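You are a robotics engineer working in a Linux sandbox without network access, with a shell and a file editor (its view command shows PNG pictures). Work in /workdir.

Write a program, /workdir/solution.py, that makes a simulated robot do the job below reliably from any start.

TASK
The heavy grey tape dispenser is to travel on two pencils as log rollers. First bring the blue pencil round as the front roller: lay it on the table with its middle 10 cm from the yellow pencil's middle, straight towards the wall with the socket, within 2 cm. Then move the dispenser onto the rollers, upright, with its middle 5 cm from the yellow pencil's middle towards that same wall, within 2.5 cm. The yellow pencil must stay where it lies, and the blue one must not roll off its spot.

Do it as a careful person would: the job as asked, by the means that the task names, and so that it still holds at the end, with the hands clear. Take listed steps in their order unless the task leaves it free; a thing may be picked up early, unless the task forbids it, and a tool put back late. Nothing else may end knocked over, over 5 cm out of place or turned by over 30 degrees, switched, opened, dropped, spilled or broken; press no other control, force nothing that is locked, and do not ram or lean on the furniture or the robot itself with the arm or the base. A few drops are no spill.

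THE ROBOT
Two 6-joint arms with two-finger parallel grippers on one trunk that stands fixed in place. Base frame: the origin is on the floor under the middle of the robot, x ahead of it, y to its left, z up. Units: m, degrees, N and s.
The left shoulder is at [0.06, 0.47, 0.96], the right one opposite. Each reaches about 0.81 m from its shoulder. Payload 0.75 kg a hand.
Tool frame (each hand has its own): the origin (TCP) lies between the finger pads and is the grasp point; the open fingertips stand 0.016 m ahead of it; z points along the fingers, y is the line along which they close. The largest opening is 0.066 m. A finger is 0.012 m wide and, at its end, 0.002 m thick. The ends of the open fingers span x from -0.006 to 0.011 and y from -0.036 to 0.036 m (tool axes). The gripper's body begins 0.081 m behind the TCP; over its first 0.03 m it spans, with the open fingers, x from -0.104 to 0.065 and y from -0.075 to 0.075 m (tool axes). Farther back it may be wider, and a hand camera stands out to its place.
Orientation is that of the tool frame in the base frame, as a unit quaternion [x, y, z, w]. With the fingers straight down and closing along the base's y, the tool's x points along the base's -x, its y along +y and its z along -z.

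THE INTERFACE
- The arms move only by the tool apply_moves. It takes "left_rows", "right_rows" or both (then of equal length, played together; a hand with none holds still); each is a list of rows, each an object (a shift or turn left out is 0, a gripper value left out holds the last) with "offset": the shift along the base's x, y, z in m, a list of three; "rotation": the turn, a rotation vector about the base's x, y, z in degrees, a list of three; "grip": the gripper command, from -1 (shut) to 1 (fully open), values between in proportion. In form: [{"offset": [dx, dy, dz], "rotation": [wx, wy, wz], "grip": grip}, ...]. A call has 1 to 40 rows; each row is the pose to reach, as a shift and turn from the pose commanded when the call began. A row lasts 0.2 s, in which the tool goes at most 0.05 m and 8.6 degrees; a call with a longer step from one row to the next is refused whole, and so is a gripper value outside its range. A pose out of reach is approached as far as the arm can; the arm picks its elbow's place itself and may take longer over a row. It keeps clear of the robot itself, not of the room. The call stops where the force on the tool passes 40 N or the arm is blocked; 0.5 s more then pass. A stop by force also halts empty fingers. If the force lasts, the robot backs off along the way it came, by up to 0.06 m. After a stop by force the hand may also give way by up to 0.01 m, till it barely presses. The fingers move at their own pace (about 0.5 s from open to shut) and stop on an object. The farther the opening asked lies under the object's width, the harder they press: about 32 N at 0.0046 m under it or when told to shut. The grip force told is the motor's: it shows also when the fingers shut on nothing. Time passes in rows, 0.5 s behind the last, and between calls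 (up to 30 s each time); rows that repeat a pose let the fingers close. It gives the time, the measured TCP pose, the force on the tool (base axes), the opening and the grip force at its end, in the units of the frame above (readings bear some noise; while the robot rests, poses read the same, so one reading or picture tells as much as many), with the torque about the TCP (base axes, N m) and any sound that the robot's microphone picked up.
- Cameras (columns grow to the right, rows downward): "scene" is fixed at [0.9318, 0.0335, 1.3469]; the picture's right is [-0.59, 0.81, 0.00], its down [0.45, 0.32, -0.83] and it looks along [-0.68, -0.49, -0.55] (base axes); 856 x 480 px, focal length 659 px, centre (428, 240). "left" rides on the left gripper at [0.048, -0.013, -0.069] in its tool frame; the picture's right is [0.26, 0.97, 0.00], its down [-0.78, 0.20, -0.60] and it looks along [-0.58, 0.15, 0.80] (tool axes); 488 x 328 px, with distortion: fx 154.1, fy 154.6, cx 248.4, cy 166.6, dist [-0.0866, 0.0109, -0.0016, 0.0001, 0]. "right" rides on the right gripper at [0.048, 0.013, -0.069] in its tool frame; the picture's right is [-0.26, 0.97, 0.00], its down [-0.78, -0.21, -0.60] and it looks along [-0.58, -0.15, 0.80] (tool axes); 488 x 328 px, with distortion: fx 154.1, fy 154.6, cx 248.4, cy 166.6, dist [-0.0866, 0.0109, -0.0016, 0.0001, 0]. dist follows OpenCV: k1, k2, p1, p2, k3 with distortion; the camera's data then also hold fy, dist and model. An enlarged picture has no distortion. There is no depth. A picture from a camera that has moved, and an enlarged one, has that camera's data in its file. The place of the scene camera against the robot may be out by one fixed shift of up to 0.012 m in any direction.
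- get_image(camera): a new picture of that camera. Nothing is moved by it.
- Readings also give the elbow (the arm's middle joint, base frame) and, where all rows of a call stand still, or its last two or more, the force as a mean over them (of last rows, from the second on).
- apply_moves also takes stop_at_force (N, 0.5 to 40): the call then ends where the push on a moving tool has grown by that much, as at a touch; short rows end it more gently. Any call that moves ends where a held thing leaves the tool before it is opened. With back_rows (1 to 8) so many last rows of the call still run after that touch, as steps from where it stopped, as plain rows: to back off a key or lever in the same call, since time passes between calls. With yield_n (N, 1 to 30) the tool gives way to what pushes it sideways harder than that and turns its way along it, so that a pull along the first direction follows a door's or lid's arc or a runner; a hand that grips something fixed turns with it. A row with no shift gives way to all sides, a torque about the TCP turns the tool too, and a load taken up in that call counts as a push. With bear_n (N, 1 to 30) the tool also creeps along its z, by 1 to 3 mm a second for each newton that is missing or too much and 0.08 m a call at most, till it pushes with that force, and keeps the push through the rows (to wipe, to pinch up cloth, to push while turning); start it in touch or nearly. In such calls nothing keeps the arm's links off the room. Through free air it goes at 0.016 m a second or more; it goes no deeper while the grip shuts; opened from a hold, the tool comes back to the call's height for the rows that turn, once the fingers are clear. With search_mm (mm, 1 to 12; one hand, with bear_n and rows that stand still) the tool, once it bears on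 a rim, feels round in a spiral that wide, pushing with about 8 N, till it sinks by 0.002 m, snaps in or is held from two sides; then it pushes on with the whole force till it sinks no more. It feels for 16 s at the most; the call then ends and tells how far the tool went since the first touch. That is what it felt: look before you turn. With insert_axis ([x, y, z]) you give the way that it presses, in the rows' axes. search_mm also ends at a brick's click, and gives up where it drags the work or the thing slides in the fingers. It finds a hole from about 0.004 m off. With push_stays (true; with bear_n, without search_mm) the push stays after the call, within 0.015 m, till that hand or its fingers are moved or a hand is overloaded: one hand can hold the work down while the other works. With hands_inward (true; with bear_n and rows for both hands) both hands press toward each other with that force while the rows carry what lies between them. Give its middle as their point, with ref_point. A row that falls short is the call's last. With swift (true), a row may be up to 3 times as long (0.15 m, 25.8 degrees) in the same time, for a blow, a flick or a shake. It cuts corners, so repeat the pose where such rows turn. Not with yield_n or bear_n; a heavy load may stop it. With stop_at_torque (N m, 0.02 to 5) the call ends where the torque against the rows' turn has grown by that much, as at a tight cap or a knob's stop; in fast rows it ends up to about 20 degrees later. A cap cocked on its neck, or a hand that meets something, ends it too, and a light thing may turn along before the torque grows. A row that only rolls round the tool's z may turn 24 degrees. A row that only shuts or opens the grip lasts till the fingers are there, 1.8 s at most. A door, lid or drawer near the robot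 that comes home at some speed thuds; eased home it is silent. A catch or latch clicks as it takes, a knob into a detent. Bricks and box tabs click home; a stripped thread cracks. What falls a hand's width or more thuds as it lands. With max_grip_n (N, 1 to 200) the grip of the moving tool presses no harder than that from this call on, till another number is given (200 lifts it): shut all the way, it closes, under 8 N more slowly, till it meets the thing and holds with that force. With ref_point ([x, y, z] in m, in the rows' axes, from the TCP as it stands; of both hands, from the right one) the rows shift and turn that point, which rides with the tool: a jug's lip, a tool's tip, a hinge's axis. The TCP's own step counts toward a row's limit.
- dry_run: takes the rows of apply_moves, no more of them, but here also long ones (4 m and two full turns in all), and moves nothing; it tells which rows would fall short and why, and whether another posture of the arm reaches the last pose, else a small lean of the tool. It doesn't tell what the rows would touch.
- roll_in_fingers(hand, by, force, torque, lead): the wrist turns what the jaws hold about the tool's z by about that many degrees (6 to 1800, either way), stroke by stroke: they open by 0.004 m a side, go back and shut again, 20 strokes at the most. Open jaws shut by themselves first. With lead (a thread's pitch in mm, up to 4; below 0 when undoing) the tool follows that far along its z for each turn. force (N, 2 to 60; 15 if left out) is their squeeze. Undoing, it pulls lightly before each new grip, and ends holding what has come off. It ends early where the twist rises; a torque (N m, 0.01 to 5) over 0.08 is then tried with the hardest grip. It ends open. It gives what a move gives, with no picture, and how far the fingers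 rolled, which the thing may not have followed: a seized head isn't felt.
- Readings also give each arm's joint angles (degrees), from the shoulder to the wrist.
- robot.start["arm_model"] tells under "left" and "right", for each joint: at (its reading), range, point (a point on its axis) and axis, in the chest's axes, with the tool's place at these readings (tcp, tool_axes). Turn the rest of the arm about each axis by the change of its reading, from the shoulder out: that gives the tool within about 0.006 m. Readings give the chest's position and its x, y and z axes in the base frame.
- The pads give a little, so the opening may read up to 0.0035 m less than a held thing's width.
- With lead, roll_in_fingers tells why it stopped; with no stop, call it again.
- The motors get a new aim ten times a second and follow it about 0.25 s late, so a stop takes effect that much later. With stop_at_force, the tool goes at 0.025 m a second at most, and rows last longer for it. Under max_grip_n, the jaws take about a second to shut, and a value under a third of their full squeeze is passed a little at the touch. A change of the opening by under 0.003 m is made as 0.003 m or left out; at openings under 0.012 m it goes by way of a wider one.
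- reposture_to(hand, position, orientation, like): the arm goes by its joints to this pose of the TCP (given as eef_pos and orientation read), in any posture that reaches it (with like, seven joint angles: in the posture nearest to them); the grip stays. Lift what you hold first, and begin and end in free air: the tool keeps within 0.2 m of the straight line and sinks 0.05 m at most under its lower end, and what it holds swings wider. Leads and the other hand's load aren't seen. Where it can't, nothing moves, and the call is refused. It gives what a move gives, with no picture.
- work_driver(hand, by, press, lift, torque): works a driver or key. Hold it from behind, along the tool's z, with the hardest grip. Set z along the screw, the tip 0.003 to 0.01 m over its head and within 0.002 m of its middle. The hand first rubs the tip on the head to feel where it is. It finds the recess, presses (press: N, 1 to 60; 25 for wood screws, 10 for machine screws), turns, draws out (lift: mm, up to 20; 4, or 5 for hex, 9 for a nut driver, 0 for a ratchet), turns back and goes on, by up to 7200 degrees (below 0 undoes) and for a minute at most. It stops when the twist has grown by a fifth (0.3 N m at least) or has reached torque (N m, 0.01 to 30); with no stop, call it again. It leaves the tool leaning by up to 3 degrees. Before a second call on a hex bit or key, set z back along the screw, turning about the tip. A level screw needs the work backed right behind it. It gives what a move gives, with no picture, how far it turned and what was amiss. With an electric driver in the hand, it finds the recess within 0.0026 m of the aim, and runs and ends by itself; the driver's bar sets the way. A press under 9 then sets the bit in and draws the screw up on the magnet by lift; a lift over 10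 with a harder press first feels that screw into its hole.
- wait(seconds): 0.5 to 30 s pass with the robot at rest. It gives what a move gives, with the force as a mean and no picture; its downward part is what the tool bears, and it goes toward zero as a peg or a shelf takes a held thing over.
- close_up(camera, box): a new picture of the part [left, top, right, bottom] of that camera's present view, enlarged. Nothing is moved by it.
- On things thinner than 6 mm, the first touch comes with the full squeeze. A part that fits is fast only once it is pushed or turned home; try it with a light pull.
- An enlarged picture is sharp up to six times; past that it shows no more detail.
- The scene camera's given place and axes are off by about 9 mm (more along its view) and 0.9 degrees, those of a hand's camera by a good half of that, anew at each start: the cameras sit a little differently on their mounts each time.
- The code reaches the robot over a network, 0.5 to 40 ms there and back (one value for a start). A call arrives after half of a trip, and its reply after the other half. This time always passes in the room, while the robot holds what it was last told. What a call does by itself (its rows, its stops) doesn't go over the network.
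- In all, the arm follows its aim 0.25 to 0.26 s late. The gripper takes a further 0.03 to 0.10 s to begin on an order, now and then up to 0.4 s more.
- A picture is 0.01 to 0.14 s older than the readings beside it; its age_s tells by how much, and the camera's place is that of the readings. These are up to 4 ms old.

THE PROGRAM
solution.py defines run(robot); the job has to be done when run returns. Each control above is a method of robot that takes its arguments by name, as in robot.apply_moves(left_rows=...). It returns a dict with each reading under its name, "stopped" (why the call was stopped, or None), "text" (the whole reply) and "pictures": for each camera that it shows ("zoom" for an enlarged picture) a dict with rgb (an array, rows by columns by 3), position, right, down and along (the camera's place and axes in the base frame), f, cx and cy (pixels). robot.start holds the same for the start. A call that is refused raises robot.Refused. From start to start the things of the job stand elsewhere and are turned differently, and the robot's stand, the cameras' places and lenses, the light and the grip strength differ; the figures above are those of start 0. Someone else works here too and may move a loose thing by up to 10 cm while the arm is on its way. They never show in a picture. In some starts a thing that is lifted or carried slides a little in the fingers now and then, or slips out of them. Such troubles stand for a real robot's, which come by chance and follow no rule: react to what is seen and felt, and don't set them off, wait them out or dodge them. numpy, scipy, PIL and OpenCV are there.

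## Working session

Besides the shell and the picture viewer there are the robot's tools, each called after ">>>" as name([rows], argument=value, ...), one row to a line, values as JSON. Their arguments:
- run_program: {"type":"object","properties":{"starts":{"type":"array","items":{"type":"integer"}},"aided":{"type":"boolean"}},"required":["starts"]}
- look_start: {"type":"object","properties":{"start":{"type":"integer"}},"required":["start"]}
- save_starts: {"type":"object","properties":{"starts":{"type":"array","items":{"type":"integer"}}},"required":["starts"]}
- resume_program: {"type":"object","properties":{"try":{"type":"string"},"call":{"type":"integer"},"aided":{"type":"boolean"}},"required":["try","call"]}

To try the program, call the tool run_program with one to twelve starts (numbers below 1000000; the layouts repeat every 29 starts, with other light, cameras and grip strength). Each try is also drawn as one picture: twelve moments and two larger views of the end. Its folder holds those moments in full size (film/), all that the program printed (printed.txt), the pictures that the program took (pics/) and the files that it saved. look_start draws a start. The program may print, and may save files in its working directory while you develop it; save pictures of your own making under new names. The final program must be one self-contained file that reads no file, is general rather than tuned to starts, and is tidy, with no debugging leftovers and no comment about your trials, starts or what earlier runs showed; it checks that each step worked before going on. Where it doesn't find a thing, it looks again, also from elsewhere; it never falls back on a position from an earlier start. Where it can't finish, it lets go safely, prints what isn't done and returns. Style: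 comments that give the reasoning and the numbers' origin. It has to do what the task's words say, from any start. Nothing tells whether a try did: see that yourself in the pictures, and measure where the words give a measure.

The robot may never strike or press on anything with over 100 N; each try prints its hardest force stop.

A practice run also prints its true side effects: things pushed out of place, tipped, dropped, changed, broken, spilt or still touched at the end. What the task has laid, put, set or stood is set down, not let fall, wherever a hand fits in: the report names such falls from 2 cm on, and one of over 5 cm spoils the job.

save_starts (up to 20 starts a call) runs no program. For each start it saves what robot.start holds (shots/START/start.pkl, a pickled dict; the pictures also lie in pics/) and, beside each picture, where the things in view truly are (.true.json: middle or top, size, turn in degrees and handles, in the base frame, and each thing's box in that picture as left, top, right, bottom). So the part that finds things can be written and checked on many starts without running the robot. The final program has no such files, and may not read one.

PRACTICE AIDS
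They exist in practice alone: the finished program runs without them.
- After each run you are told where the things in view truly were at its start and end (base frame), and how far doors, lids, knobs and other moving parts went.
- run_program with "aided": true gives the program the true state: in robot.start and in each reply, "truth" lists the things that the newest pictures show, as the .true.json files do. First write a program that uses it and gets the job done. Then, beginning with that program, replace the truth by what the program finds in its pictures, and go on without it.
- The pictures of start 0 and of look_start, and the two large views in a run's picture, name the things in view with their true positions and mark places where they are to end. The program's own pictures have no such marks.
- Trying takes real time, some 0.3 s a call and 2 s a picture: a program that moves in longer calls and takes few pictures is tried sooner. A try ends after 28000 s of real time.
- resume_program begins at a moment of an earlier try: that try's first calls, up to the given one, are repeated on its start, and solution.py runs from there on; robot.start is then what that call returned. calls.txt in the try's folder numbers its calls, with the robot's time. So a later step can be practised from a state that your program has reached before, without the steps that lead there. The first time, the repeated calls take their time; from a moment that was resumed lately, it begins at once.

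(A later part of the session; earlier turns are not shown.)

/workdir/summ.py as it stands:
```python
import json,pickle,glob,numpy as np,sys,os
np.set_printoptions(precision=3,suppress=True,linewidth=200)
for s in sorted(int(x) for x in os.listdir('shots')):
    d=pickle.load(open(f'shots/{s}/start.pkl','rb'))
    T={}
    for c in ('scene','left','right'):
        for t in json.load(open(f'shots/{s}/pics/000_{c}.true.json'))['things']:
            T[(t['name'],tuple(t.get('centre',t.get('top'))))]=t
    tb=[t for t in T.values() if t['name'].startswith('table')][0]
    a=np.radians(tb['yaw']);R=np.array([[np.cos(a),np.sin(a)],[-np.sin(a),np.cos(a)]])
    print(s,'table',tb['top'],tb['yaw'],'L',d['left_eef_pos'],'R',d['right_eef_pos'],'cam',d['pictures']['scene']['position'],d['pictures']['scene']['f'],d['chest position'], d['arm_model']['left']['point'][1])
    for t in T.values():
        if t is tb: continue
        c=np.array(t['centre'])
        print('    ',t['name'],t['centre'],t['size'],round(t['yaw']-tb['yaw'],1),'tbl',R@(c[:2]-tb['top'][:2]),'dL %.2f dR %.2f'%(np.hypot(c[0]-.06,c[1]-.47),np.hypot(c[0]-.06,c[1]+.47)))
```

```bash
cd /workdir; sed -i "s/if t is tb: continue/if t['name'] not in ('pencil','tape dispenser'): continue/" summ.py; python3 summ.py; cat shots/*/pics/*.true.json | python3 -c "
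import sys,re
print(set(re.findall(r'\"name\": \"([^\"]*)\"',sys.stdin.read())))"; cat shots/3/pics/000_scene.true.json
```

```text
0 table [0.392, -0.704, 0.76] -135.0 L [0.2877, -0.0304, 0.9175] R [0.3035, -0.4369, 0.9757] cam [0.932 0.034 1.347] 659.4 [-0.0001, -0.0001, 0.9599] [0.06, 0.47, 0.0]
     pencil [0.42, -0.776, 0.764] [0.172, 0.008, 0.008] 0.0 tbl [0.031 0.071] dL 1.30 dR 0.47
     tape dispenser [0.689, -0.421, 0.796] [0.15, 0.058, 0.072] 90.0 tbl [-0.41  0.01] dL 1.09 dR 0.63
     pencil [0.507, -0.575, 0.764] [0.172, 0.008, 0.008] 0.0 tbl [-0.173 -0.01 ] dL 1.14 dR 0.46
1 table [0.325, -0.17, 0.76] -90.0 L [0.3304, 0.1273, 1.0054] R [0.3766, -0.1804, 1.0159] cam [0.678 0.343 1.345] 659.4 [-0.0001, -0.0001, 0.9599] [0.06, 0.47, 0.0]
     pencil [0.401, -0.181, 0.764] [0.172, 0.008, 0.008] 0.0 tbl [0.011 0.076] dL 0.73 dR 0.45
     tape dispenser [0.343, 0.127, 0.796] [0.15, 0.058, 0.072] 90.0 tbl [-0.297  0.018] dL 0.44 dR 0.66
     pencil [0.321, -0.034, 0.764] [0.172, 0.008, 0.008] 0.0 tbl [-0.136 -0.004] dL 0.57 dR 0.51
2 table [0.325, -0.17, 0.76] -90.0 L [0.3889, 0.1537, 0.9413] R [0.388, -0.2111, 0.9566] cam [ 0.705 -0.084  1.466] 659.4 [-0.0002, 0.0001, 0.9601] [0.06, 0.47, 0.0]
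     pencil [0.399, -0.14, 0.764] [0.172, 0.008, 0.008] 0.0 tbl [-0.03   0.074] dL 0.70 dR 0.47
     tape dispenser [0.381, 0.13, 0.796] [0.15, 0.058, 0.072] 90.0 tbl [-0.3    0.056] dL 0.47 dR 0.68
     pencil [0.322, -0.006, 0.764] [0.172, 0.008, 0.008] 0.0 tbl [-0.164 -0.003] dL 0.54 dR 0.53
3 table [0.325, -0.07, 0.76] -90.0 L [0.3616, 0.2093, 0.9454] R [0.2828, -0.0617, 0.9198] cam [-0.133  0.473  1.324] 659.4 [-0.0, 0.0001, 0.96] [0.06, 0.47, 0.0]
     pencil [0.396, -0.111, 0.764] [0.172, 0.008, 0.008] 0.0 tbl [0.041 0.071] dL 0.67 dR 0.49
     tape dispenser [0.341, 0.205, 0.796] [0.15, 0.058, 0.072] 90.0 tbl [-0.275  0.016] dL 0.39 dR 0.73
     pencil [0.301, 0.068, 0.764] [0.172, 0.008, 0.008] 0.0 tbl [-0.138 -0.024] dL 0.47 dR 0.59
4 table [0.375, -0.17, 0.76] -90.0 L [0.386, 0.1603, 0.9622] R [0.3284, -0.1328, 1.0449] cam [0.766 0.302 1.397] 659.4 [-0.0, 0.0, 0.96] [0.06, 0.47, 0.0]
     pencil [0.457, -0.106, 0.764] [0.172, 0.008, 0.008] 0.0 tbl [-0.064  0.082] dL 0.70 dR 0.54
     tape dispenser [0.42, 0.194, 0.796] [0.15, 0.058, 0.072] 90.0 tbl [-0.364  0.045] dL 0.45 dR 0.76
     pencil [0.366, -0.03, 0.764] [0.172, 0.008, 0.008] 0.0 tbl [-0.14  -0.009] dL 0.59 dR 0.54
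5 table [0.375, -0.22, 0.76] -90.0 L [0.3237, 0.144, 1.0339] R [0.3746, -0.1852, 1.0067] cam [0.914 0.185 1.275] 659.4 [-0.0, -0.0001, 0.9601] [0.06, 0.47, 0.0]
     pencil [0.478, -0.151, 0.764] [0.172, 0.008, 0.008] 0.0 tbl [-0.069  0.103] dL 0.75 dR 0.53
     tape dispenser [0.349, 0.167, 0.796] [0.15, 0.058, 0.072] 90.0 tbl [-0.387 -0.026] dL 0.42 dR 0.70
     pencil [0.38, -0.051, 0.764] [0.172, 0.008, 0.008] 0.0 tbl [-0.169  0.005] dL 0.61 dR 0.53
6 table [0.325, -0.17, 0.76] -90.0 L [0.3908, 0.1478, 0.9429] R [0.3681, -0.198, 0.9481] cam [0.71  0.476 1.279] 659.4 [0.0001, -0.0, 0.9599] [0.06, 0.47, 0.0]
     pencil [0.401, -0.209, 0.764] [0.172, 0.008, 0.008] 0.0 tbl [0.039 0.076] dL 0.76 dR 0.43
     tape dispenser [0.366, 0.213, 0.796] [0.15, 0.058, 0.072] 90.0 tbl [-0.383  0.041] dL 0.40 dR 0.75
     pencil [0.326, -0.005, 0.764] [0.172, 0.008, 0.008] 0.0 tbl [-0.165  0.001] dL 0.54 dR 0.54
7 table [0.325, -0.12, 0.76] -90.0 L [0.3257, 0.139, 1.0357] R [0.4242, -0.7548, 0.9144] cam [ 0.896 -0.437  1.633] 616.6 [0.0001, 0.0, 0.9601] [0.06, 0.47, 0.0]
     pencil [0.423, -0.169, 0.764] [0.172, 0.008, 0.008] 0.0 tbl [0.049 0.098] dL 0.73 dR 0.47
     tape dispenser [0.385, 0.242, 0.796] [0.15, 0.058, 0.072] 90.0 tbl [-0.362  0.06 ] dL 0.40 dR 0.78
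     pencil [0.33, 0.03, 0.764] [0.172, 0.008, 0.008] 0.0 tbl [-0.15   0.005] dL 0.52 dR 0.57
8 table [0.325, -0.17, 0.76] -90.0 L [0.3909, 0.1475, 0.9711] R [0.3789, -0.1771, 0.9762] cam [0.69  0.141 1.456] 639.8 [-0.0001, -0.0002, 0.9599] [0.06, 0.47, 0.0]
     pencil [0.393, -0.201, 0.764] [0.172, 0.008, 0.008] 0.0 tbl [0.031 0.068] dL 0.75 dR 0.43
     tape dispenser [0.387, 0.115, 0.796] [0.15, 0.058, 0.072] 90.0 tbl [-0.285  0.062] dL 0.48 dR 0.67
     pencil [0.295, -0.014, 0.764] [0.172, 0.008, 0.008] 0.0 tbl [-0.156 -0.03 ] dL 0.54 dR 0.51
9 table [0.325, -0.22, 0.76] -90.0 L [0.3409, 0.0949, 1.0309] R [0.3655, -0.2031, 1.0058] cam [0.75  0.047 1.414] 659.4 [-0.0, -0.0001, 0.9601] [0.06, 0.47, 0.0]
     pencil [0.415, -0.186, 0.764] [0.172, 0.008, 0.008] 0.0 tbl [-0.034  0.09 ] dL 0.75 dR 0.45
     tape dispenser [0.287, 0.078, 0.796] [0.15, 0.058, 0.072] 90.0 tbl [-0.298 -0.038] dL 0.45 dR 0.59
     pencil [0.319, -0.05, 0.764] [0.172, 0.008, 0.008] 0.0 tbl [-0.17  -0.006] dL 0.58 dR 0.49
10 table [0.375, -0.22, 0.76] -90.0 L [0.3324, 0.122, 1.0415] R [0.3634, -0.2065, 1.0494] cam [ 0.869 -0.356  1.287] 591.4 [-0.0, -0.0001, 0.9602] [0.06, 0.47, 0.0]
     pencil [0.453, -0.214, 0.764] [0.172, 0.008, 0.008] 0.0 tbl [-0.006  0.078] dL 0.79 dR 0.47
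     tape dispenser [0.327, 0.157, 0.796] [0.15, 0.058, 0.072] 90.0 tbl [-0.377 -0.048] dL 0.41 dR 0.68
     pencil [0.375, -0.05, 0.764] [0.172, 0.008, 0.008] 0.0 tbl [-0.17  0.  ] dL 0.61 dR 0.53
11 table [0.325, -0.17, 0.76] -90.0 L [0.3876, 0.1567, 0.9444] R [0.3744, -0.186, 1.0042] cam [0.74  0.026 1.446] 659.4 [-0.0, -0.0, 0.9601] [0.06, 0.47, 0.0]
     pencil [0.406, -0.164, 0.764] [0.172, 0.008, 0.008] 0.0 tbl [-0.006  0.081] dL 0.72 dR 0.46
     tape dispenser [0.378, 0.112, 0.796] [0.15, 0.058, 0.072] 90.0 tbl [-0.282  0.053] dL 0.48 dR 0.66
     pencil [0.317, -0.027, 0.764] [0.172, 0.008, 0.008] 0.0 tbl [-0.143 -0.008] dL 0.56 dR 0.51
12 table [0.325, -0.12, 0.76] -90.0 L [0.3785, 0.1764, 0.9849] R [0.4077, -0.0907, 0.9418] cam [-0.055  0.376  1.408] 659.4 [0.0001, -0.0001, 0.9599] [0.06, 0.47, 0.0]
     pencil [0.43, -0.058, 0.764] [0.172, 0.008, 0.008] 0.0 tbl [-0.062  0.105] dL 0.64 dR 0.55
     tape dispenser [0.373, 0.167, 0.796] [0.15, 0.058, 0.072] 90.0 tbl [-0.287  0.048] dL 0.44 dR 0.71
     pencil [0.33, 0.03, 0.764] [0.172, 0.008, 0.008] 0.0 tbl [-0.15   0.005] dL 0.52 dR 0.57
13 table [0.325, -0.12, 0.76] -90.0 L [0.409, 0.2409, 0.9917] R [0.3834, -0.1663, 0.9447] cam [0.735 0.033 1.484] 659.4 [0.0001, 0.0001, 0.9601] [0.06, 0.47, 0.0]
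     pencil [0.401, -0.14, 0.764] [0.172, 0.008, 0.008] 0.0 tbl [0.02  0.076] dL 0.70 dR 0.47
     tape dispenser [0.376, 0.157, 0.796] [0.15, 0.058, 0.072] 90.0 tbl [-0.277  0.051] dL 0.44 dR 0.70
     pencil [0.33, 0.03, 0.764] [0.172, 0.008, 0.008] 0.0 tbl [-0.15   0.005] dL 0.52 dR 0.57
14 table [0.325, -0.17, 0.76] -90.0 L [0.4011, 0.1174, 0.9405] R [0.3172, -0.1566, 1.0249] cam [ 0.581 -0.536  1.392] 591.8 [0.0001, 0.0, 0.96] [0.06, 0.47, 0.0]
     pencil [0.402, -0.218, 0.764] [0.172, 0.008, 0.008] 0.0 tbl [0.048 0.077] dL 0.77 dR 0.42
     tape dispenser [0.369, 0.176, 0.796] [0.15, 0.058, 0.072] 90.0 tbl [-0.346  0.044] dL 0.43 dR 0.72
     pencil [0.311, -0.003, 0.764] [0.172, 0.008, 0.008] 0.0 tbl [-0.167 -0.014] dL 0.54 dR 0.53
15 table [0.325, -0.17, 0.76] -90.0 L [0.3386, 0.1042, 1.019] R [0.3705, -0.1922, 0.9651] cam [ 0.671 -0.138  1.52 ] 618.6 [0.0, 0.0002, 0.96] [0.06, 0.47, 0.0]
     pencil [0.409, -0.186, 0.764] [0.172, 0.008, 0.008] 0.0 tbl [0.016 0.084] dL 0.74 dR 0.45
     tape dispenser [0.338, 0.16, 0.796] [0.15, 0.058, 0.072] 90.0 tbl [-0.33   0.013] dL 0.42 dR 0.69
     pencil [0.321, 0.001, 0.764] [0.172, 0.008, 0.008] 0.0 tbl [-0.171 -0.004] dL 0.54 dR 0.54
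16 table [0.325, -0.17, 0.76] -90.0 L [0.3382, 0.1044, 0.9924] R [0.3929, -0.2248, 0.9971] cam [ 0.827 -0.225  1.348] 650.8 [0.0001, 0.0, 0.96] [0.06, 0.47, 0.0]
     pencil [0.423, -0.175, 0.764] [0.172, 0.008, 0.008] 0.0 tbl [0.005 0.098] dL 0.74 dR 0.47
     tape dispenser [0.381, 0.11, 0.796] [0.15, 0.058, 0.072] 90.0 tbl [-0.28   0.056] dL 0.48 dR 0.66
     pencil [0.33, -0.02, 0.764] [0.172, 0.008, 0.008] 0.0 tbl [-0.15   0.005] dL 0.56 dR 0.52
17 table [0.325, -0.17, 0.76] -90.0 L [0.3246, 0.1419, 1.0058] R [0.3964, -0.132, 0.9665] cam [-0.048  0.369  1.475] 625.4 [-0.0001, 0.0, 0.9599] [0.06, 0.47, 0.0]
     pencil [0.391, -0.187, 0.764] [0.172, 0.008, 0.008] 0.0 tbl [0.017 0.066] dL 0.74 dR 0.44
     tape dispenser [0.331, 0.199, 0.796] [0.15, 0.058, 0.072] 90.0 tbl [-0.369  0.006] dL 0.38 dR 0.72
     pencil [0.33, -0.02, 0.764] [0.172, 0.008, 0.008] 0.0 tbl [-0.15   0.005] dL 0.56 dR 0.52
18 table [0.375, -0.22, 0.76] -90.0 L [0.3319, 0.124, 1.0261] R [0.4029, -0.2328, 1.0079] cam [0.774 0.196 1.403] 659.4 [0.0, 0.0001, 0.9599] [0.06, 0.47, 0.0]
     pencil [0.446, -0.159, 0.764] [0.172, 0.008, 0.008] 0.0 tbl [-0.061  0.071] dL 0.74 dR 0.50
     tape dispenser [0.396, 0.137, 0.796] [0.15, 0.058, 0.072] 90.0 tbl [-0.357  0.021] dL 0.47 dR 0.69
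     pencil [0.375, -0.053, 0.764] [0.172, 0.008, 0.008] 0.0 tbl [-0.167  0.   ] dL 0.61 dR 0.52
19 table [0.325, -0.17, 0.76] -90.0 L [0.3763, 0.1816, 0.9495] R [0.3248, -0.1409, 1.0397] cam [0.762 0.285 1.357] 659.4 [-0.0001, -0.0001, 0.9599] [0.06, 0.47, 0.0]
     pencil [0.412, -0.161, 0.764] [0.172, 0.008, 0.008] 0.0 tbl [-0.009  0.087] dL 0.72 dR 0.47
     tape dispenser [0.308, 0.181, 0.796] [0.15, 0.058, 0.072] 90.0 tbl [-0.351 -0.017] dL 0.38 dR 0.70
     pencil [0.313, -0.03, 0.764] [0.172, 0.008, 0.008] 0.0 tbl [-0.14  -0.012] dL 0.56 dR 0.51
{'rosehip brush pen', 'pen cap', 'table front strip', 'glass craft mat', 'pencil', 'blank white card', 'terry cloth', 'flamingo card', 'tape dispenser', 'water brush', 'harbour brush pen', 'sponge', 'gift box lid', 'gift box', 'rubber stamp', 'lagoon brush pen', 'foxglove brush pen', 'melon brush pen', 'blue card', 'brush head', 'embossing folder', 'press bed'}
{"time_s": 0.0, "things": [{"name": "pencil", "centre": [0.396, -0.111, 0.764], "size": [0.172, 0.008, 0.008], "yaw": -90.0, "tilt": 0, "foot_top_z": [0.76, 0.768], "box": [389, 242, 473, 295]}, {"name": "table front strip", "top": [0.325, -0.07, 0.76], "size": [1.2, 0.23], "yaw": -90.0}, {"name": "tape dispenser", "centre": [0.341, 0.205, 0.796], "size": [0.15, 0.058, 0.072], "yaw": 0.0, "tilt": 0, "foot_top_z": [0.76, 0.832], "box": [217, 340, 339, 457]}, {"name": "pencil", "centre": [0.301, 0.068, 0.764], "size": [0.172, 0.008, 0.008], "yaw": -90.0, "tilt": 0, "foot_top_z": [0.76, 0.768], "box": [336, 325, 440, 401]}, {"name": "pen cap", "centre": [0.536, 0.146, 0.771], "size": [0.013, 0.013, 0.049], "yaw": -105.0, "tilt": 89, "foot_top_z": [0.762, 0.78], "box": [216, 288, 235, 314]}, {"name": "pen cap", "centre": [0.553, 0.154, 0.771], "size": [0.012, 0.012, 0.049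], "yaw": 72.0, "tilt": 89, "foot_top_z": [0.762, 0.78], "box": [207, 288, 222, 311]}, {"name": "blue card", "centre": [0.535, 0.285, 0.76], "corners": [[0.594, 0.248, 0.76], [0.589, 0.33, 0.76], [0.476, 0.322, 0.76], [0.481, 0.24, 0.76]], "top_z": 0.76, "own_corners": [[0.476, 0.322, 0.76], [0.481, 0.24, 0.76], [0.594, 0.248, 0.76], [0.589, 0.33, 0.76]], "lies_open": 1.0, "box": [84, 324, 184, 402]}, {"name": "pen cap", "centre": [0.546, 0.1, 0.771], "size": [0.013, 0.013, 0.049], "yaw": -103.0, "tilt": 89, "foot_top_z": [0.762, 0.78], "box": [240, 270, 260, 295]}, {"name": "pen cap", "centre": [0.56, 0.125, 0.771], "size": [0.012, 0.012, 0.049], "yaw": -95.0, "tilt": 89, "foot_top_z": [0.764, 0.778], "box": [220, 274, 238, 299]}, {"name": "pen cap", "centre": [0.556, 0.111, 0.771], "size": [0.012, 0.012, 0.049], "yaw": 74.0, "tilt": 89, "foot_top_z": [0.762, 0.78], "box": [230, 271, 249, 296]}, {"name": "water brush", "centre": [0.514, -0.019, 0.772], "size": [0.014, 0.014, 0.096], "yaw": 147.0, "tilt": 90, "foot_top_z": [0.765, 0.779], "box": [298, 250, 364, 263]}, {"name": "harbour brush pen", "centre": [0.589, 0.13, 0.77], "size": [0.01, 0.01, 0.145], "yaw": -105.0, "tilt": 89, "foot_top_z": [0.762, 0.778], "box": [206, 257, 230, 308]}, {"name": "lagoon brush pen", "centre": [0.606, 0.137, 0.77], "size": [0.01, 0.01, 0.145], "yaw": 72.0, "tilt": 89, "foot_top_z": [0.762, 0.778], "box": [208, 285, 216, 305]}, {"name": "gift box lid", "centre": [0.535, 0.43, 0.788], "size": [0.102, 0.087, 0.014], "yaw": -94.0, "tilt": 0, "foot_top_z": [0.781, 0.794]}, {"name": "melon brush pen", "centre": [0.599, 0.086, 0.77], "size": [0.01, 0.01, 0.145], "yaw": -103.0, "tilt": 89, "foot_top_z": [0.763, 0.778], "box": [220, 239, 255, 289]}, {"name": "brush head", "centre": [0.57, 0.022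, 0.772], "size": [0.015, 0.014, 0.057], "yaw": 151.0, "tilt": 90, "foot_top_z": [0.765, 0.78], "box": [281, 248, 305, 259]}]}
```

>>> save_starts(starts=[20,21,22,23,24,25,26,27,28,29,30,58,87])

```text
shots/20: start.pkl, pics/000_scene.true.json, pics/000_right.true.json, pics/000_left.true.json
shots/21: start.pkl, pics/000_scene.true.json, pics/000_right.true.json, pics/000_left.true.json
shots/22: start.pkl, pics/000_scene.true.json, pics/000_right.true.json, pics/000_left.true.json
shots/23: start.pkl, pics/000_scene.true.json, pics/000_right.true.json, pics/000_left.true.json
shots/24: start.pkl, pics/000_scene.true.json, pics/000_right.true.json, pics/000_left.true.json
shots/25: start.pkl, pics/000_scene.true.json, pics/000_right.true.json, pics/000_left.true.json
shots/26: start.pkl, pics/000_scene.true.json, pics/000_right.true.json, pics/000_left.true.json
shots/27: start.pkl, pics/000_scene.true.json, pics/000_right.true.json, pics/000_left.true.json
shots/28: start.pkl, pics/000_scene.true.json, pics/000_right.true.json, pics/000_left.true.json
shots/29: start.pkl, pics/000_scene.true.json, pics/000_right.true.json, pics/000_left.true.json
shots/30: start.pkl, pics/000_scene.true.json, pics/000_right.true.json, pics/000_left.true.json
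shots/58: start.pkl, pics/000_scene.true.json, pics/000_right.true.json, pics/000_left.true.json
shots/87: start.pkl, pics/000_scene.true.json, pics/000_right.true.json, pics/000_left.true.json
```

```bash
cd /workdir; python3 summ.py | awk '/^[0-9]/{p=($1>=20)} p' | sed 's/\[0.172, 0.008, 0.008\]//; s/\[0.15, 0.058, 0.072\]//; s/\[0.06, 0.47, 0.0\]//'; python3 -c "
from PIL import Image, ImageDraw
W=Image.new('RGB',(535*3,300*4))
for i,s in enumerate([20,21,22,23,24,25,26,27,28,29,58,87]):
    im=Image.open(f'shots/{s}/pics/000_scene.png').resize((535,300)); ImageDraw.Draw(im).text((5,5),str(s),fill='red')
    W.paste(im,(535*(i%3),300*(i//3)))
W.save(f'pics/m2.png')
"
```

```text
20 table [0.325, -0.22, 0.76] -90.0 L [0.3364, 0.1103, 0.9763] R [0.3581, -0.2166, 1.0492] cam [ 0.823 -0.175  1.379] 659.4 [-0.0001, -0.0001, 0.9601] 
     pencil [0.405, -0.2, 0.764]  0.0 tbl [-0.02  0.08] dL 0.75 dR 0.44
     tape dispenser [0.375, 0.129, 0.796]  90.0 tbl [-0.349  0.05 ] dL 0.46 dR 0.68
     pencil [0.312, -0.074, 0.764]  0.0 tbl [-0.146 -0.013] dL 0.60 dR 0.47
21 table [0.325, -0.17, 0.76] -90.0 L [0.3302, 0.1277, 0.9969] R [0.3953, -0.1361, 0.9702] cam [-0.169  0.411  1.291] 659.4 [0.0002, 0.0001, 0.9598] 
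     pencil [0.396, -0.122, 0.764]  0.0 tbl [-0.048  0.071] dL 0.68 dR 0.48
     tape dispenser [0.351, 0.165, 0.796]  90.0 tbl [-0.335  0.026] dL 0.42 dR 0.70
     pencil [0.323, -0.035, 0.764]  0.0 tbl [-0.135 -0.002] dL 0.57 dR 0.51
22 table [0.325, -0.12, 0.76] -90.0 L [0.3743, 0.1859, 0.9973] R [0.3865, -0.1568, 0.9481] cam [0.668 0.308 1.407] 638.2 [0.0002, -0.0001, 0.96] 
     pencil [0.398, -0.133, 0.764]  0.0 tbl [0.013 0.073] dL 0.69 dR 0.48
     tape dispenser [0.384, 0.159, 0.796]  90.0 tbl [-0.279  0.059] dL 0.45 dR 0.71
     pencil [0.327, 0.024, 0.764]  0.0 tbl [-0.144  0.002] dL 0.52 dR 0.56
23 table [0.375, -0.22, 0.76] -90.0 L [0.3967, 0.1305, 0.9463] R [0.4145, -0.2105, 0.9965] cam [ 0.883 -0.182  1.32 ] 630.8 [-0.0002, -0.0001, 0.9599] 
     pencil [0.455, -0.186, 0.764]  0.0 tbl [-0.034  0.08 ] dL 0.77 dR 0.49
     tape dispenser [0.324, 0.118, 0.796]  90.0 tbl [-0.338 -0.051] dL 0.44 dR 0.64
     pencil [0.373, -0.073, 0.764]  0.0 tbl [-0.147 -0.002] dL 0.63 dR 0.51
24 table [0.325, -0.17, 0.76] -90.0 L [0.3744, 0.1868, 0.9764] R [0.3903, -0.1487, 0.9471] cam [-0.075 -0.496  1.356] 659.4 [0.0001, 0.0001, 0.9601] 
     pencil [0.424, -0.167, 0.764]  0.0 tbl [-0.003  0.099] dL 0.73 dR 0.47
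     tape dispenser [0.366, 0.195, 0.796]  90.0 tbl [-0.365  0.041] dL 0.41 dR 0.73
     pencil [0.328, -0.012, 0.764]  0.0 tbl [-0.158  0.003] dL 0.55 dR 0.53
25 table [0.325, -0.22, 0.76] -90.0 L [0.4036, 0.1072, 0.9653] R [0.3929, -0.2062, 1.0016] cam [0.032 0.365 1.497] 659.4 [0.0001, -0.0001, 0.96] 
     pencil [0.421, -0.225, 0.764]  0.0 tbl [0.005 0.096] dL 0.78 dR 0.44
     tape dispenser [0.327, 0.14, 0.796]  90.0 tbl [-0.36   0.002] dL 0.42 dR 0.67
     pencil [0.326, -0.075, 0.764]  0.0 tbl [-0.145  0.001] dL 0.61 dR 0.48
26 table [0.325, -0.17, 0.76] -90.0 L [0.3759, 0.1825, 1.0132] R [0.3954, -0.1343, 0.9649] cam [-0.108 -0.425  1.407] 659.4 [-0.0001, 0.0001, 0.96] 
     pencil [0.4, -0.148, 0.764]  0.0 tbl [-0.022  0.075] dL 0.71 dR 0.47
     tape dispenser [0.328, 0.159, 0.796]  90.0 tbl [-0.329  0.003] dL 0.41 dR 0.68
     pencil [0.315, -0.019, 0.764]  0.0 tbl [-0.151 -0.01 ] dL 0.55 dR 0.52
27 table [0.375, -0.22, 0.76] -90.0 L [0.3478, 0.0665, 1.0008] R [0.4445, -0.2923, 0.9412] cam [0.913 0.069 1.274] 659.4 [-0.0001, -0.0002, 0.9601] 
     pencil [0.447, -0.183, 0.764]  0.0 tbl [-0.037  0.072] dL 0.76 dR 0.48
     tape dispenser [0.351, 0.159, 0.796]  90.0 tbl [-0.379 -0.024] dL 0.43 dR 0.69
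     pencil [0.356, -0.087, 0.764]  0.0 tbl [-0.133 -0.019] dL 0.63 dR 0.48
28 table [0.325, -0.17, 0.76] -90.0 L [0.3868, 0.1589, 0.9692] R [0.414, -0.18, 0.9445] cam [ 0.748 -0.05   1.455] 659.4 [-0.0, -0.0, 0.9601] 
     pencil [0.399, -0.115, 0.764]  0.0 tbl [-0.055  0.074] dL 0.68 dR 0.49
     tape dispenser [0.397, 0.202, 0.796]  90.0 tbl [-0.372  0.072] dL 0.43 dR 0.75
     pencil [0.322, -0.032, 0.764]  0.0 tbl [-0.138 -0.003] dL 0.57 dR 0.51
29 table [0.392, -0.704, 0.76] -135.0 L [0.2847, -0.0503, 0.917] R [0.3467, -0.394, 0.9537] cam [ 0.991 -0.389  1.483] 629.3 [0.0001, -0.0, 0.9599] 
     pencil [0.42, -0.776, 0.764]  0.0 tbl [0.031 0.071] dL 1.30 dR 0.47
     tape dispenser [0.689, -0.421, 0.796]  90.0 tbl [-0.41  0.01] dL 1.09 dR 0.63
     pencil [0.507, -0.575, 0.764]  0.0 tbl [-0.173 -0.01 ] dL 1.14 dR 0.46
30 table [0.325, -0.17, 0.76] -90.0 L [0.3393, 0.101, 1.0235] R [0.384, -0.164, 0.9848] cam [ 0.774 -0.249  1.38 ] 600.3 [0.0, 0.0001, 0.96] 
     pencil [0.401, -0.181, 0.764]  0.0 tbl [0.011 0.076] dL 0.73 dR 0.45
     tape dispenser [0.343, 0.127, 0.796]  90.0 tbl [-0.297  0.018] dL 0.44 dR 0.66
     pencil [0.321, -0.034, 0.764]  0.0 tbl [-0.136 -0.004] dL 0.57 dR 0.51
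58 table [0.392, -0.704, 0.76] -135.0 L [0.2856, -0.0463, 0.9172] R [0.2738, -0.3708, 1.005] cam [ 0.392 -0.979  1.577] 475.9 [-0.0, 0.0001, 0.96] 
     pencil [0.42, -0.776, 0.764]  0.0 tbl [0.031 0.071] dL 1.30 dR 0.47
     tape dispenser [0.689, -0.421, 0.796]  90.0 tbl [-0.41  0.01] dL 1.09 dR 0.63
     pencil [0.507, -0.575, 0.764]  0.0 tbl [-0.173 -0.01 ] dL 1.14 dR 0.46
87 table [0.392, -0.704, 0.76] -135.0 L [0.2894, -0.0071, 0.9181] R [0.3617, -0.4132, 1.0158] cam [ 0.852 -0.454  1.615] 618.0 [0.0001, 0.0001, 0.9599] 
     pencil [0.42, -0.776, 0.764]  0.0 tbl [0.031 0.071] dL 1.30 dR 0.47
     tape dispenser [0.689, -0.421, 0.796]  90.0 tbl [-0.41  0.01] dL 1.09 dR 0.63
     pencil [0.507, -0.575, 0.764]  0.0 tbl [-0.173 -0.01 ] dL 1.14 dR 0.46
```

View /workdir/pics/m2.png

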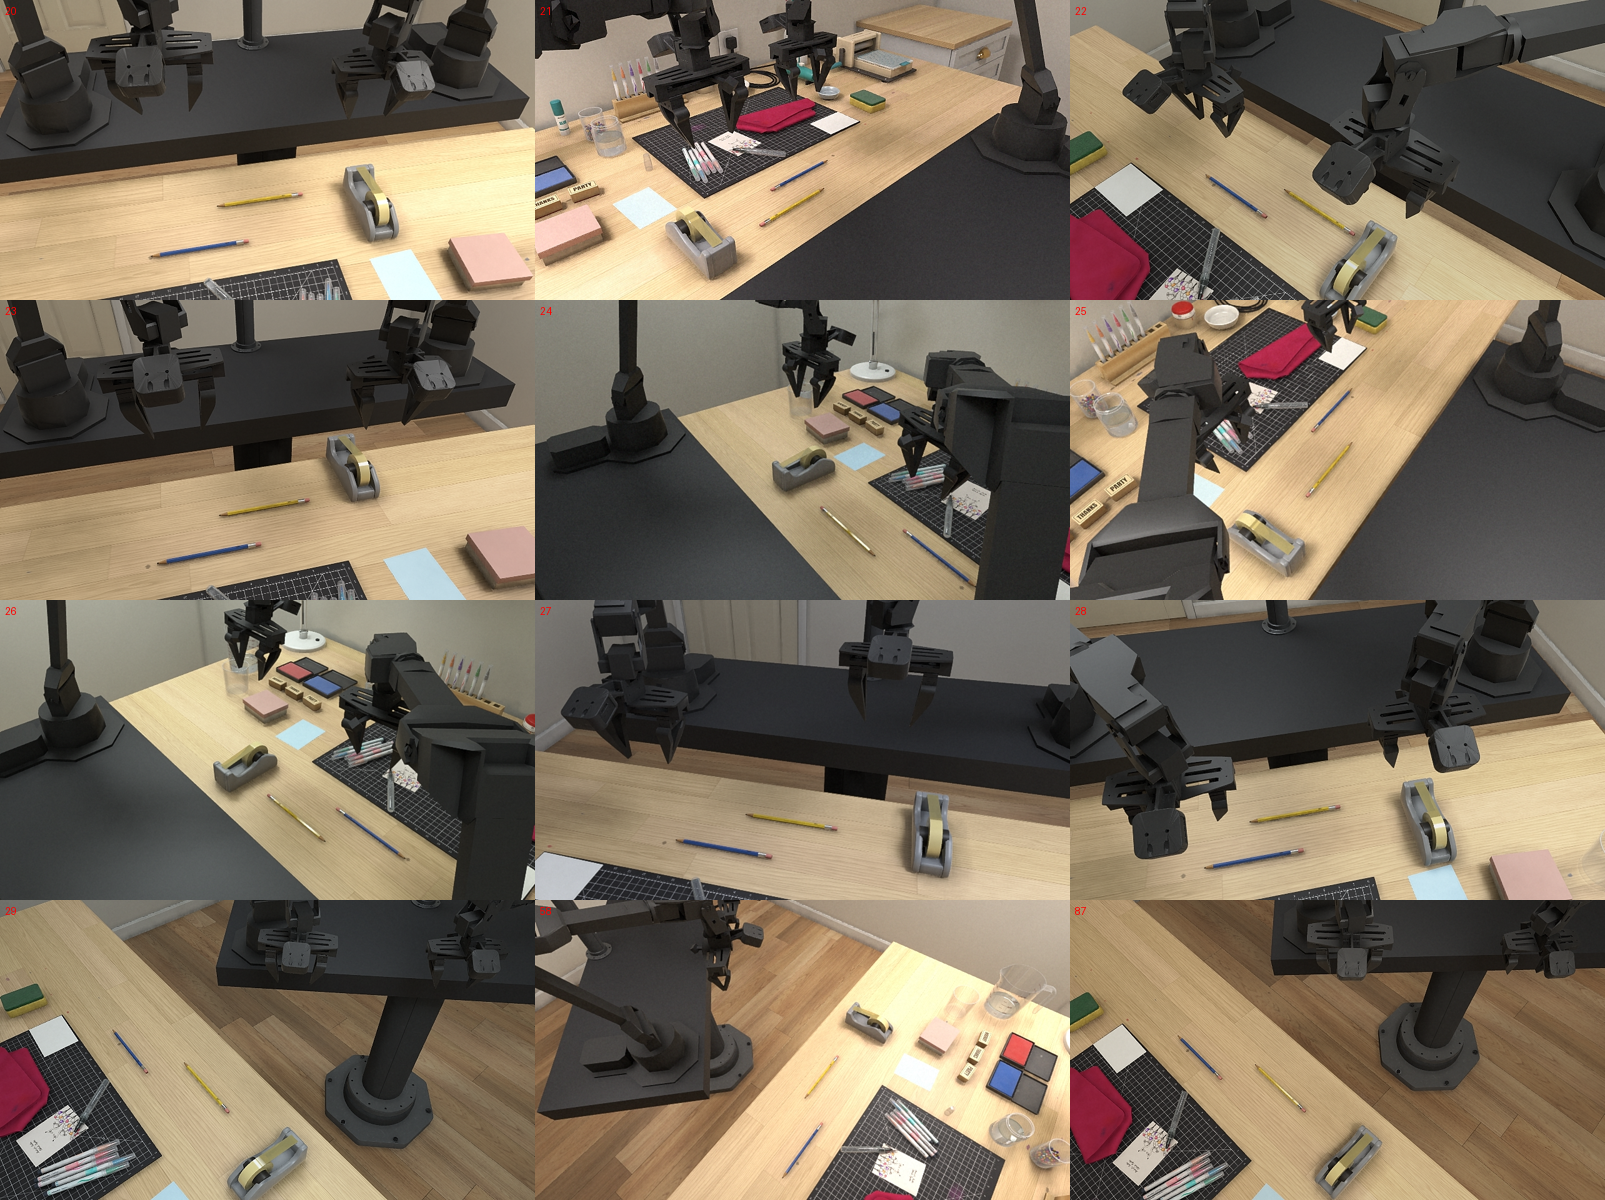

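```bash
cd /workdir; cat > exlib.py <<'E'
import numpy as np, pickle, json
from scipy.spatial.transform import Rotation as Rot
np.set_printoptions(precision=4,suppress=True,linewidth=200)
DOWN=np.array([[-1,0,0],[0,1,0],[0,0,-1.]])
def Rz(a): return Rot.from_euler('z',a,degrees=True).as_matrix()
def Ry(a): return Rot.from_euler('y',a,degrees=True).as_matrix()
LOG=[]
class Arm:
    def __init__(s,robot,side):
        s.r=robot;s.side=side;s.last=robot.start
        s.p=np.array(s.last[side+'_eef_pos']);s.R=Rot.from_quat(s.last[side+'_orientation']).as_matrix()
    def pos(s): return np.array(s.last[s.side+'_eef_pos'])
    def rot(s): return Rot.from_quat(s.last[s.side+'_orientation']).as_matrix()
    def go(s,p=None,R=None,grip=None,step=0.03,hold=0,tag='',**kw):
        p=s.p if p is None else np.array(p,float);R=s.R if R is None else R
        d=p-s.p;w=Rot.from_matrix(R@s.R.T).as_rotvec(degrees=True)
        n=int(max(1,np.ceil(np.linalg.norm(d)/step),np.ceil(np.linalg.norm(w)/7)))
        rows=[dict(offset=(d*k/n).tolist(),rotation=(w*k/n).tolist()) for k in range(1,n+1)]
        rows+=[dict(rows[-1]) for _ in range(hold)]
        if grip is not None:
            for r in rows:r['grip']=grip
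        s.last=s.r.apply_moves(**{s.side+'_rows':rows},**kw)
        s.p=p;s.R=R
        L=s.last;k=s.side
        print(tag,k,'t',L['time_s'],'cmd',p,'err mm',np.round((s.pos()-p)*1e3,1),'rot',np.round(Rot.from_matrix(s.rot()@R.T).as_rotvec(degrees=True),1),'F',L[k+'_ft_force'],'T',L[k+'_torque'],'w',L[k+'_gripper_width'],L[k+'_finger_force'],'q',L[k+'_joint angles'],L['stopped'],list(L.get('pictures',{})))
        LOG.append((tag,p,R,L))
        return L
    def pic(s,tag,box=None,cam=None):
        cam=cam or s.side
        L=s.r.get_image(camera=cam) if box is None else s.r.close_up(camera=cam,box=box)
        LOG.append((tag,s.p,s.R,L))
        print(tag,L.get('time_s'),{c:(p['rgb'].shape,p['f']) for c,p in L['pictures'].items()})
        return L
def dump(): pickle.dump(LOG,open('log.pkl','wb'))
def truth(robot):
    T=robot.start['truth']
    T=T['things'] if isinstance(T,dict) and 'things' in T else T
    return T
E
cat exlib.py > solution.py; cat >> solution.py <<'E'
def run(robot):
    print(str(robot.start['truth'])[:600])
    L=Arm(robot,'left');R=Arm(robot,'right')
    blue=np.array([0.401,-0.181,0.764]);disp=np.array([0.343,0.127,0.796]);yel=np.array([0.321,-0.034,0.764])
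    r=L.pic('sc',[400,330,600,480],'scene');print(r['text'],r.keys())
    L.pic('sc2',[200,270,460,400],'scene')
    L.pic('scfull',[0,0,856,480],'scene')
    r=R.go(blue+[0,0,0.15],DOWN,tag='above');print(r['text'])
    R.pic('r15');R.pic('r15z',[0,0,488,328]);R.pic('r15z2',[140,60,360,220])
    R.go(blue+[0,0,0.06],DOWN,tag='above');R.pic('r6')
    R.go(grip=0,tag='half');R.pic('r6h')
    R.go(grip=-1,tag='shut');R.pic('r6s')
    R.go(grip=0,tag='half')
    for z in np.arange(0.04,-0.011,-0.005): R.go(blue+[0,0,z],tag='down')
    R.pic('rlow')
    R.go(blue+[0,0,0.15],tag='up')
    L.go(disp+[0,0,0.15],DOWN,tag='above');L.pic('l15')
    L.go(disp+[0,0,0.08],DOWN,tag='above');L.pic('l8');L.pic('l8z',[140,40,360,260])
    dump()
E
```

```text
(no output)
```

>>> run_program(starts=[1], aided=true)

```text
start 1: the program ran to its end; ended at 17 s after 32 calls; force stops 0; side effects: none; picture: runs/003_start1/film.png
truly, at the start (base frame, m): pencil middle [0.401, -0.181, 0.764], turned -90.0 degrees; table front strip top [0.325, -0.17, 0.76], turned -90.0 degrees; tape dispenser middle [0.343, 0.127, 0.796], turned 0.0 degrees; pencil middle [0.321, -0.034, 0.764], turned -90.0 degrees; water brush middle [0.514, -0.119, 0.772], turned 147.0 degrees; brush head middle [0.57, -0.078, 0.772], turned 151.0 degrees; pen cap middle [0.536, 0.046, 0.771], turned -105.0 degrees; blue card middle [0.535, 0.185, 0.76], its own corners [[0.476, 0.222, 0.76], [0.481, 0.14, 0.76], [0.594, 0.148, 0.76], [0.589, 0.23, 0.76]], 100% lying open; blank white card middle [0.517, -0.366, 0.765], its own corners [[0.475, -0.422, 0.765], [0.557, -0.423, 0.765], [0.559, -0.31, 0.765], [0.477, -0.309, 0.765]], 100% lying open; flamingo card middle [0.619, -0.098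, 0.765], its own corners [[0.557, -0.065, 0.765], [0.568, -0.147, 0.765], [0.68, -0.131, 0.765], [0.669, -0.05, 0.765]], 100% lying open; gift box lid middle [0.535, 0.33, 0.788], turned -94.0 degrees; terry cloth middle [0.644, -0.268, 0.772], its own corners [[0.656, -0.173, 0.768], [0.629, -0.319, 0.768], [0.631, -0.402, 0.772], [0.604, -0.191, 0.781]], 52% lying open; glass craft mat middle [0.65, -0.171, 0.762], turned -90.0 degrees; harbour brush pen middle [0.588, 0.03, 0.77], turned -105.0 degrees; melon brush pen middle [0.599, -0.014, 0.77], turned -103.0 degrees; gift box middle [0.535, 0.33, 0.776], turned -94.0 degrees
truly, at the end (base frame, m): pencil middle [0.4, -0.182, 0.764], turned -90.0 degrees; table front strip top [0.325, -0.17, 0.76], turned -90.0 degrees; tape dispenser middle [0.343, 0.127, 0.796], turned 0.0 degrees; pencil middle [0.321, -0.034, 0.764], turned -90.0 degrees; water brush middle [0.514, -0.119, 0.772], turned 147.0 degrees; brush head middle [0.57, -0.078, 0.772], turned 151.0 degrees; pen cap middle [0.536, 0.046, 0.771], turned -105.0 degrees; blue card middle [0.535, 0.185, 0.76], its own corners [[0.476, 0.222, 0.76], [0.481, 0.14, 0.76], [0.594, 0.148, 0.76], [0.589, 0.23, 0.76]], 100% lying open; pen cap middle [0.553, 0.054, 0.771], turned 72.0 degrees; blank white card middle [0.517, -0.366, 0.765], its own corners [[0.475, -0.422, 0.765], [0.557, -0.423, 0.765], [0.559, -0.31, 0.765], [0.477, -0.309, 0.765]], 100% lying open; pen cap middle [0.546, 0.0, 0.771], turned -103.0 degrees; pen cap middle [0.56, 0.025, 0.771], turned -95.0 degrees; pen cap middle [0.556, 0.011, 0.771], turned 74.0 degrees; flamingo card middle [0.619, -0.098, 0.765], its own corners [[0.557, -0.065, 0.765], [0.568, -0.147, 0.765], [0.68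, -0.131, 0.765], [0.669, -0.05, 0.765]], 100% lying open; glass craft mat middle [0.65, -0.171, 0.762], turned -90.0 degrees; terry cloth middle [0.644, -0.268, 0.772], its own corners [[0.656, -0.173, 0.768], [0.629, -0.319, 0.768], [0.631, -0.402, 0.772], [0.604, -0.191, 0.781]], 52% lying open
right t 7.5 cmd [ 0.401 -0.181  0.794] err mm [-1.1 -0.2  7.2] rot [ 0.8 -0.7  0.1] F [2.0, 2.8, 4.9] T [-0.21, 0.23, 0.02] w 0.033 0.0 q [40.3, 31.2, 0.0, 96.9, 0.3, 51.0, 39.9] None []
down right t 8.3 cmd [ 0.401 -0.181  0.789] err mm [-1.   0.   7.2] rot [ 0.8 -0.6  0.1] F [1.3, 3.1, 5.8] T [-0.22, 0.21, 0.03] w 0.033 0.2 q [40.3, 31.8, 0.0, 96.9, 0.3, 50.3, 39.9] None []
down right t 9.0 cmd [ 0.401 -0.181  0.784] err mm [-0.7  0.   7.2] rot [ 0.8 -0.7  0.1] F [1.9, 3.4, 5.9] T [-0.24, 0.24, 0.03] w 0.033 0.1 q [40.3, 32.4, 0.0, 97.0, 0.3, 49.6, 39.9] None []
down right t 9.7 cmd [ 0.401 -0.181  0.779] err mm [-1.3 -0.2  6.9] rot [ 0.8 -0.7  0.1] F [3.0, 2.2, 6.1] T [-0.23, 0.23, -0.02] w 0.033 0.0 q [40.3, 33.0, 0.0, 97.2, 0.3, 48.8, 39.9] None []
down right t 10.4 cmd [ 0.401 -0.181  0.774] err mm [-0.2 -0.3 11.4] rot [ 1.  -0.8  0.1] F [-1.1, -0.1, 12.9] T [-0.17, 0.37, -0.02] w 0.0326 0.1 q [40.2, 33.1, 0.0, 97.2, 0.3, 48.5, 39.9] None []
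down right t 11.1 cmd [ 0.401 -0.181  0.769] err mm [ 0.8  0.1 16. ] rot [ 1.1 -1.   0.3] F [-3.1, -4.4, 21.1] T [-0.07, 0.53, 0.11] w 0.032 0.1 q [40.1, 33.1, 0.0, 97.3, 0.3, 48.2, 39.6] None []
down right t 11.8 cmd [ 0.401 -0.181  0.764] err mm [ 1.7  0.2 21.2] rot [ 1.1 -1.3  0.5] F [-9.0, -10.8, 28.3] T [-0.05, 0.56, 0.19] w 0.0318 0.1 q [40.1, 33.1, 0.0, 97.3, 0.2, 47.9, 39.4] None []
down right t 12.6 cmd [ 0.401 -0.181  0.759] err mm [ 7.3  0.  25.6] rot [ 1.7 -2.3  0.2] F [-9.0, -12.0, 25.7] T [-0.05, 0.43, 0.13] w 0.0322 0.1 q [39.8, 33.2, 0.0, 97.2, -0.2, 46.7, 39.6] None []
down right t 13.3 cmd [ 0.401 -0.181  0.754] err mm [ 7.7  0.6 30.2] rot [ 1.8 -2.5  0.1] F [-11.8, -14.1, 33.4] T [-0.14, 0.54, 0.23] w 0.0317 0.1 q [39.8, 33.2, 0.0, 97.2, -0.2, 46.5, 39.7] None []
rlow None {'right': ((328, 488, 3), 154.1)}
up right t 15.0 cmd [ 0.401 -0.181  0.914] err mm [ -3.6  -4.2 -15.8] rot [-1.1  1.4 -0.2] F [0.1, -0.5, -9.0] T [0.14, -0.27, 0.01] w 0.033 0.0 q [40.1, 22.8, 0.0, 89.9, 0.1, 69.1, 40.2] None []
above left t 16.1 cmd [0.343 0.127 0.946] err mm [-2.2 -0.7  9.5] rot [-0.5 -0.5  0. ] F [2.4, -3.6, 6.7] T [0.19, 0.23, 0.04] w 0.066 0.0 q [50.8, 18.1, 0.0, 85.6, 0.0, 75.6, 50.7] None []
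l15 None {'left': ((328, 488, 3), 154.1)}
above left t 17.3 cmd [0.343 0.127 0.876] err mm [-0.7 -0.2  9. ] rot [-0.6 -0.6  0. ] F [1.8, -3.6, 5.9] T [0.25, 0.23, 0.02] w 0.066 0.1 q [50.6, 22.7, 0.0, 92.8, 0.0, 63.7, 50.6] None []
l8 None {'left': ((328, 488, 3), 154.1)}
l8z None {'zoom': ((327, 488, 3), 208.8)}
```

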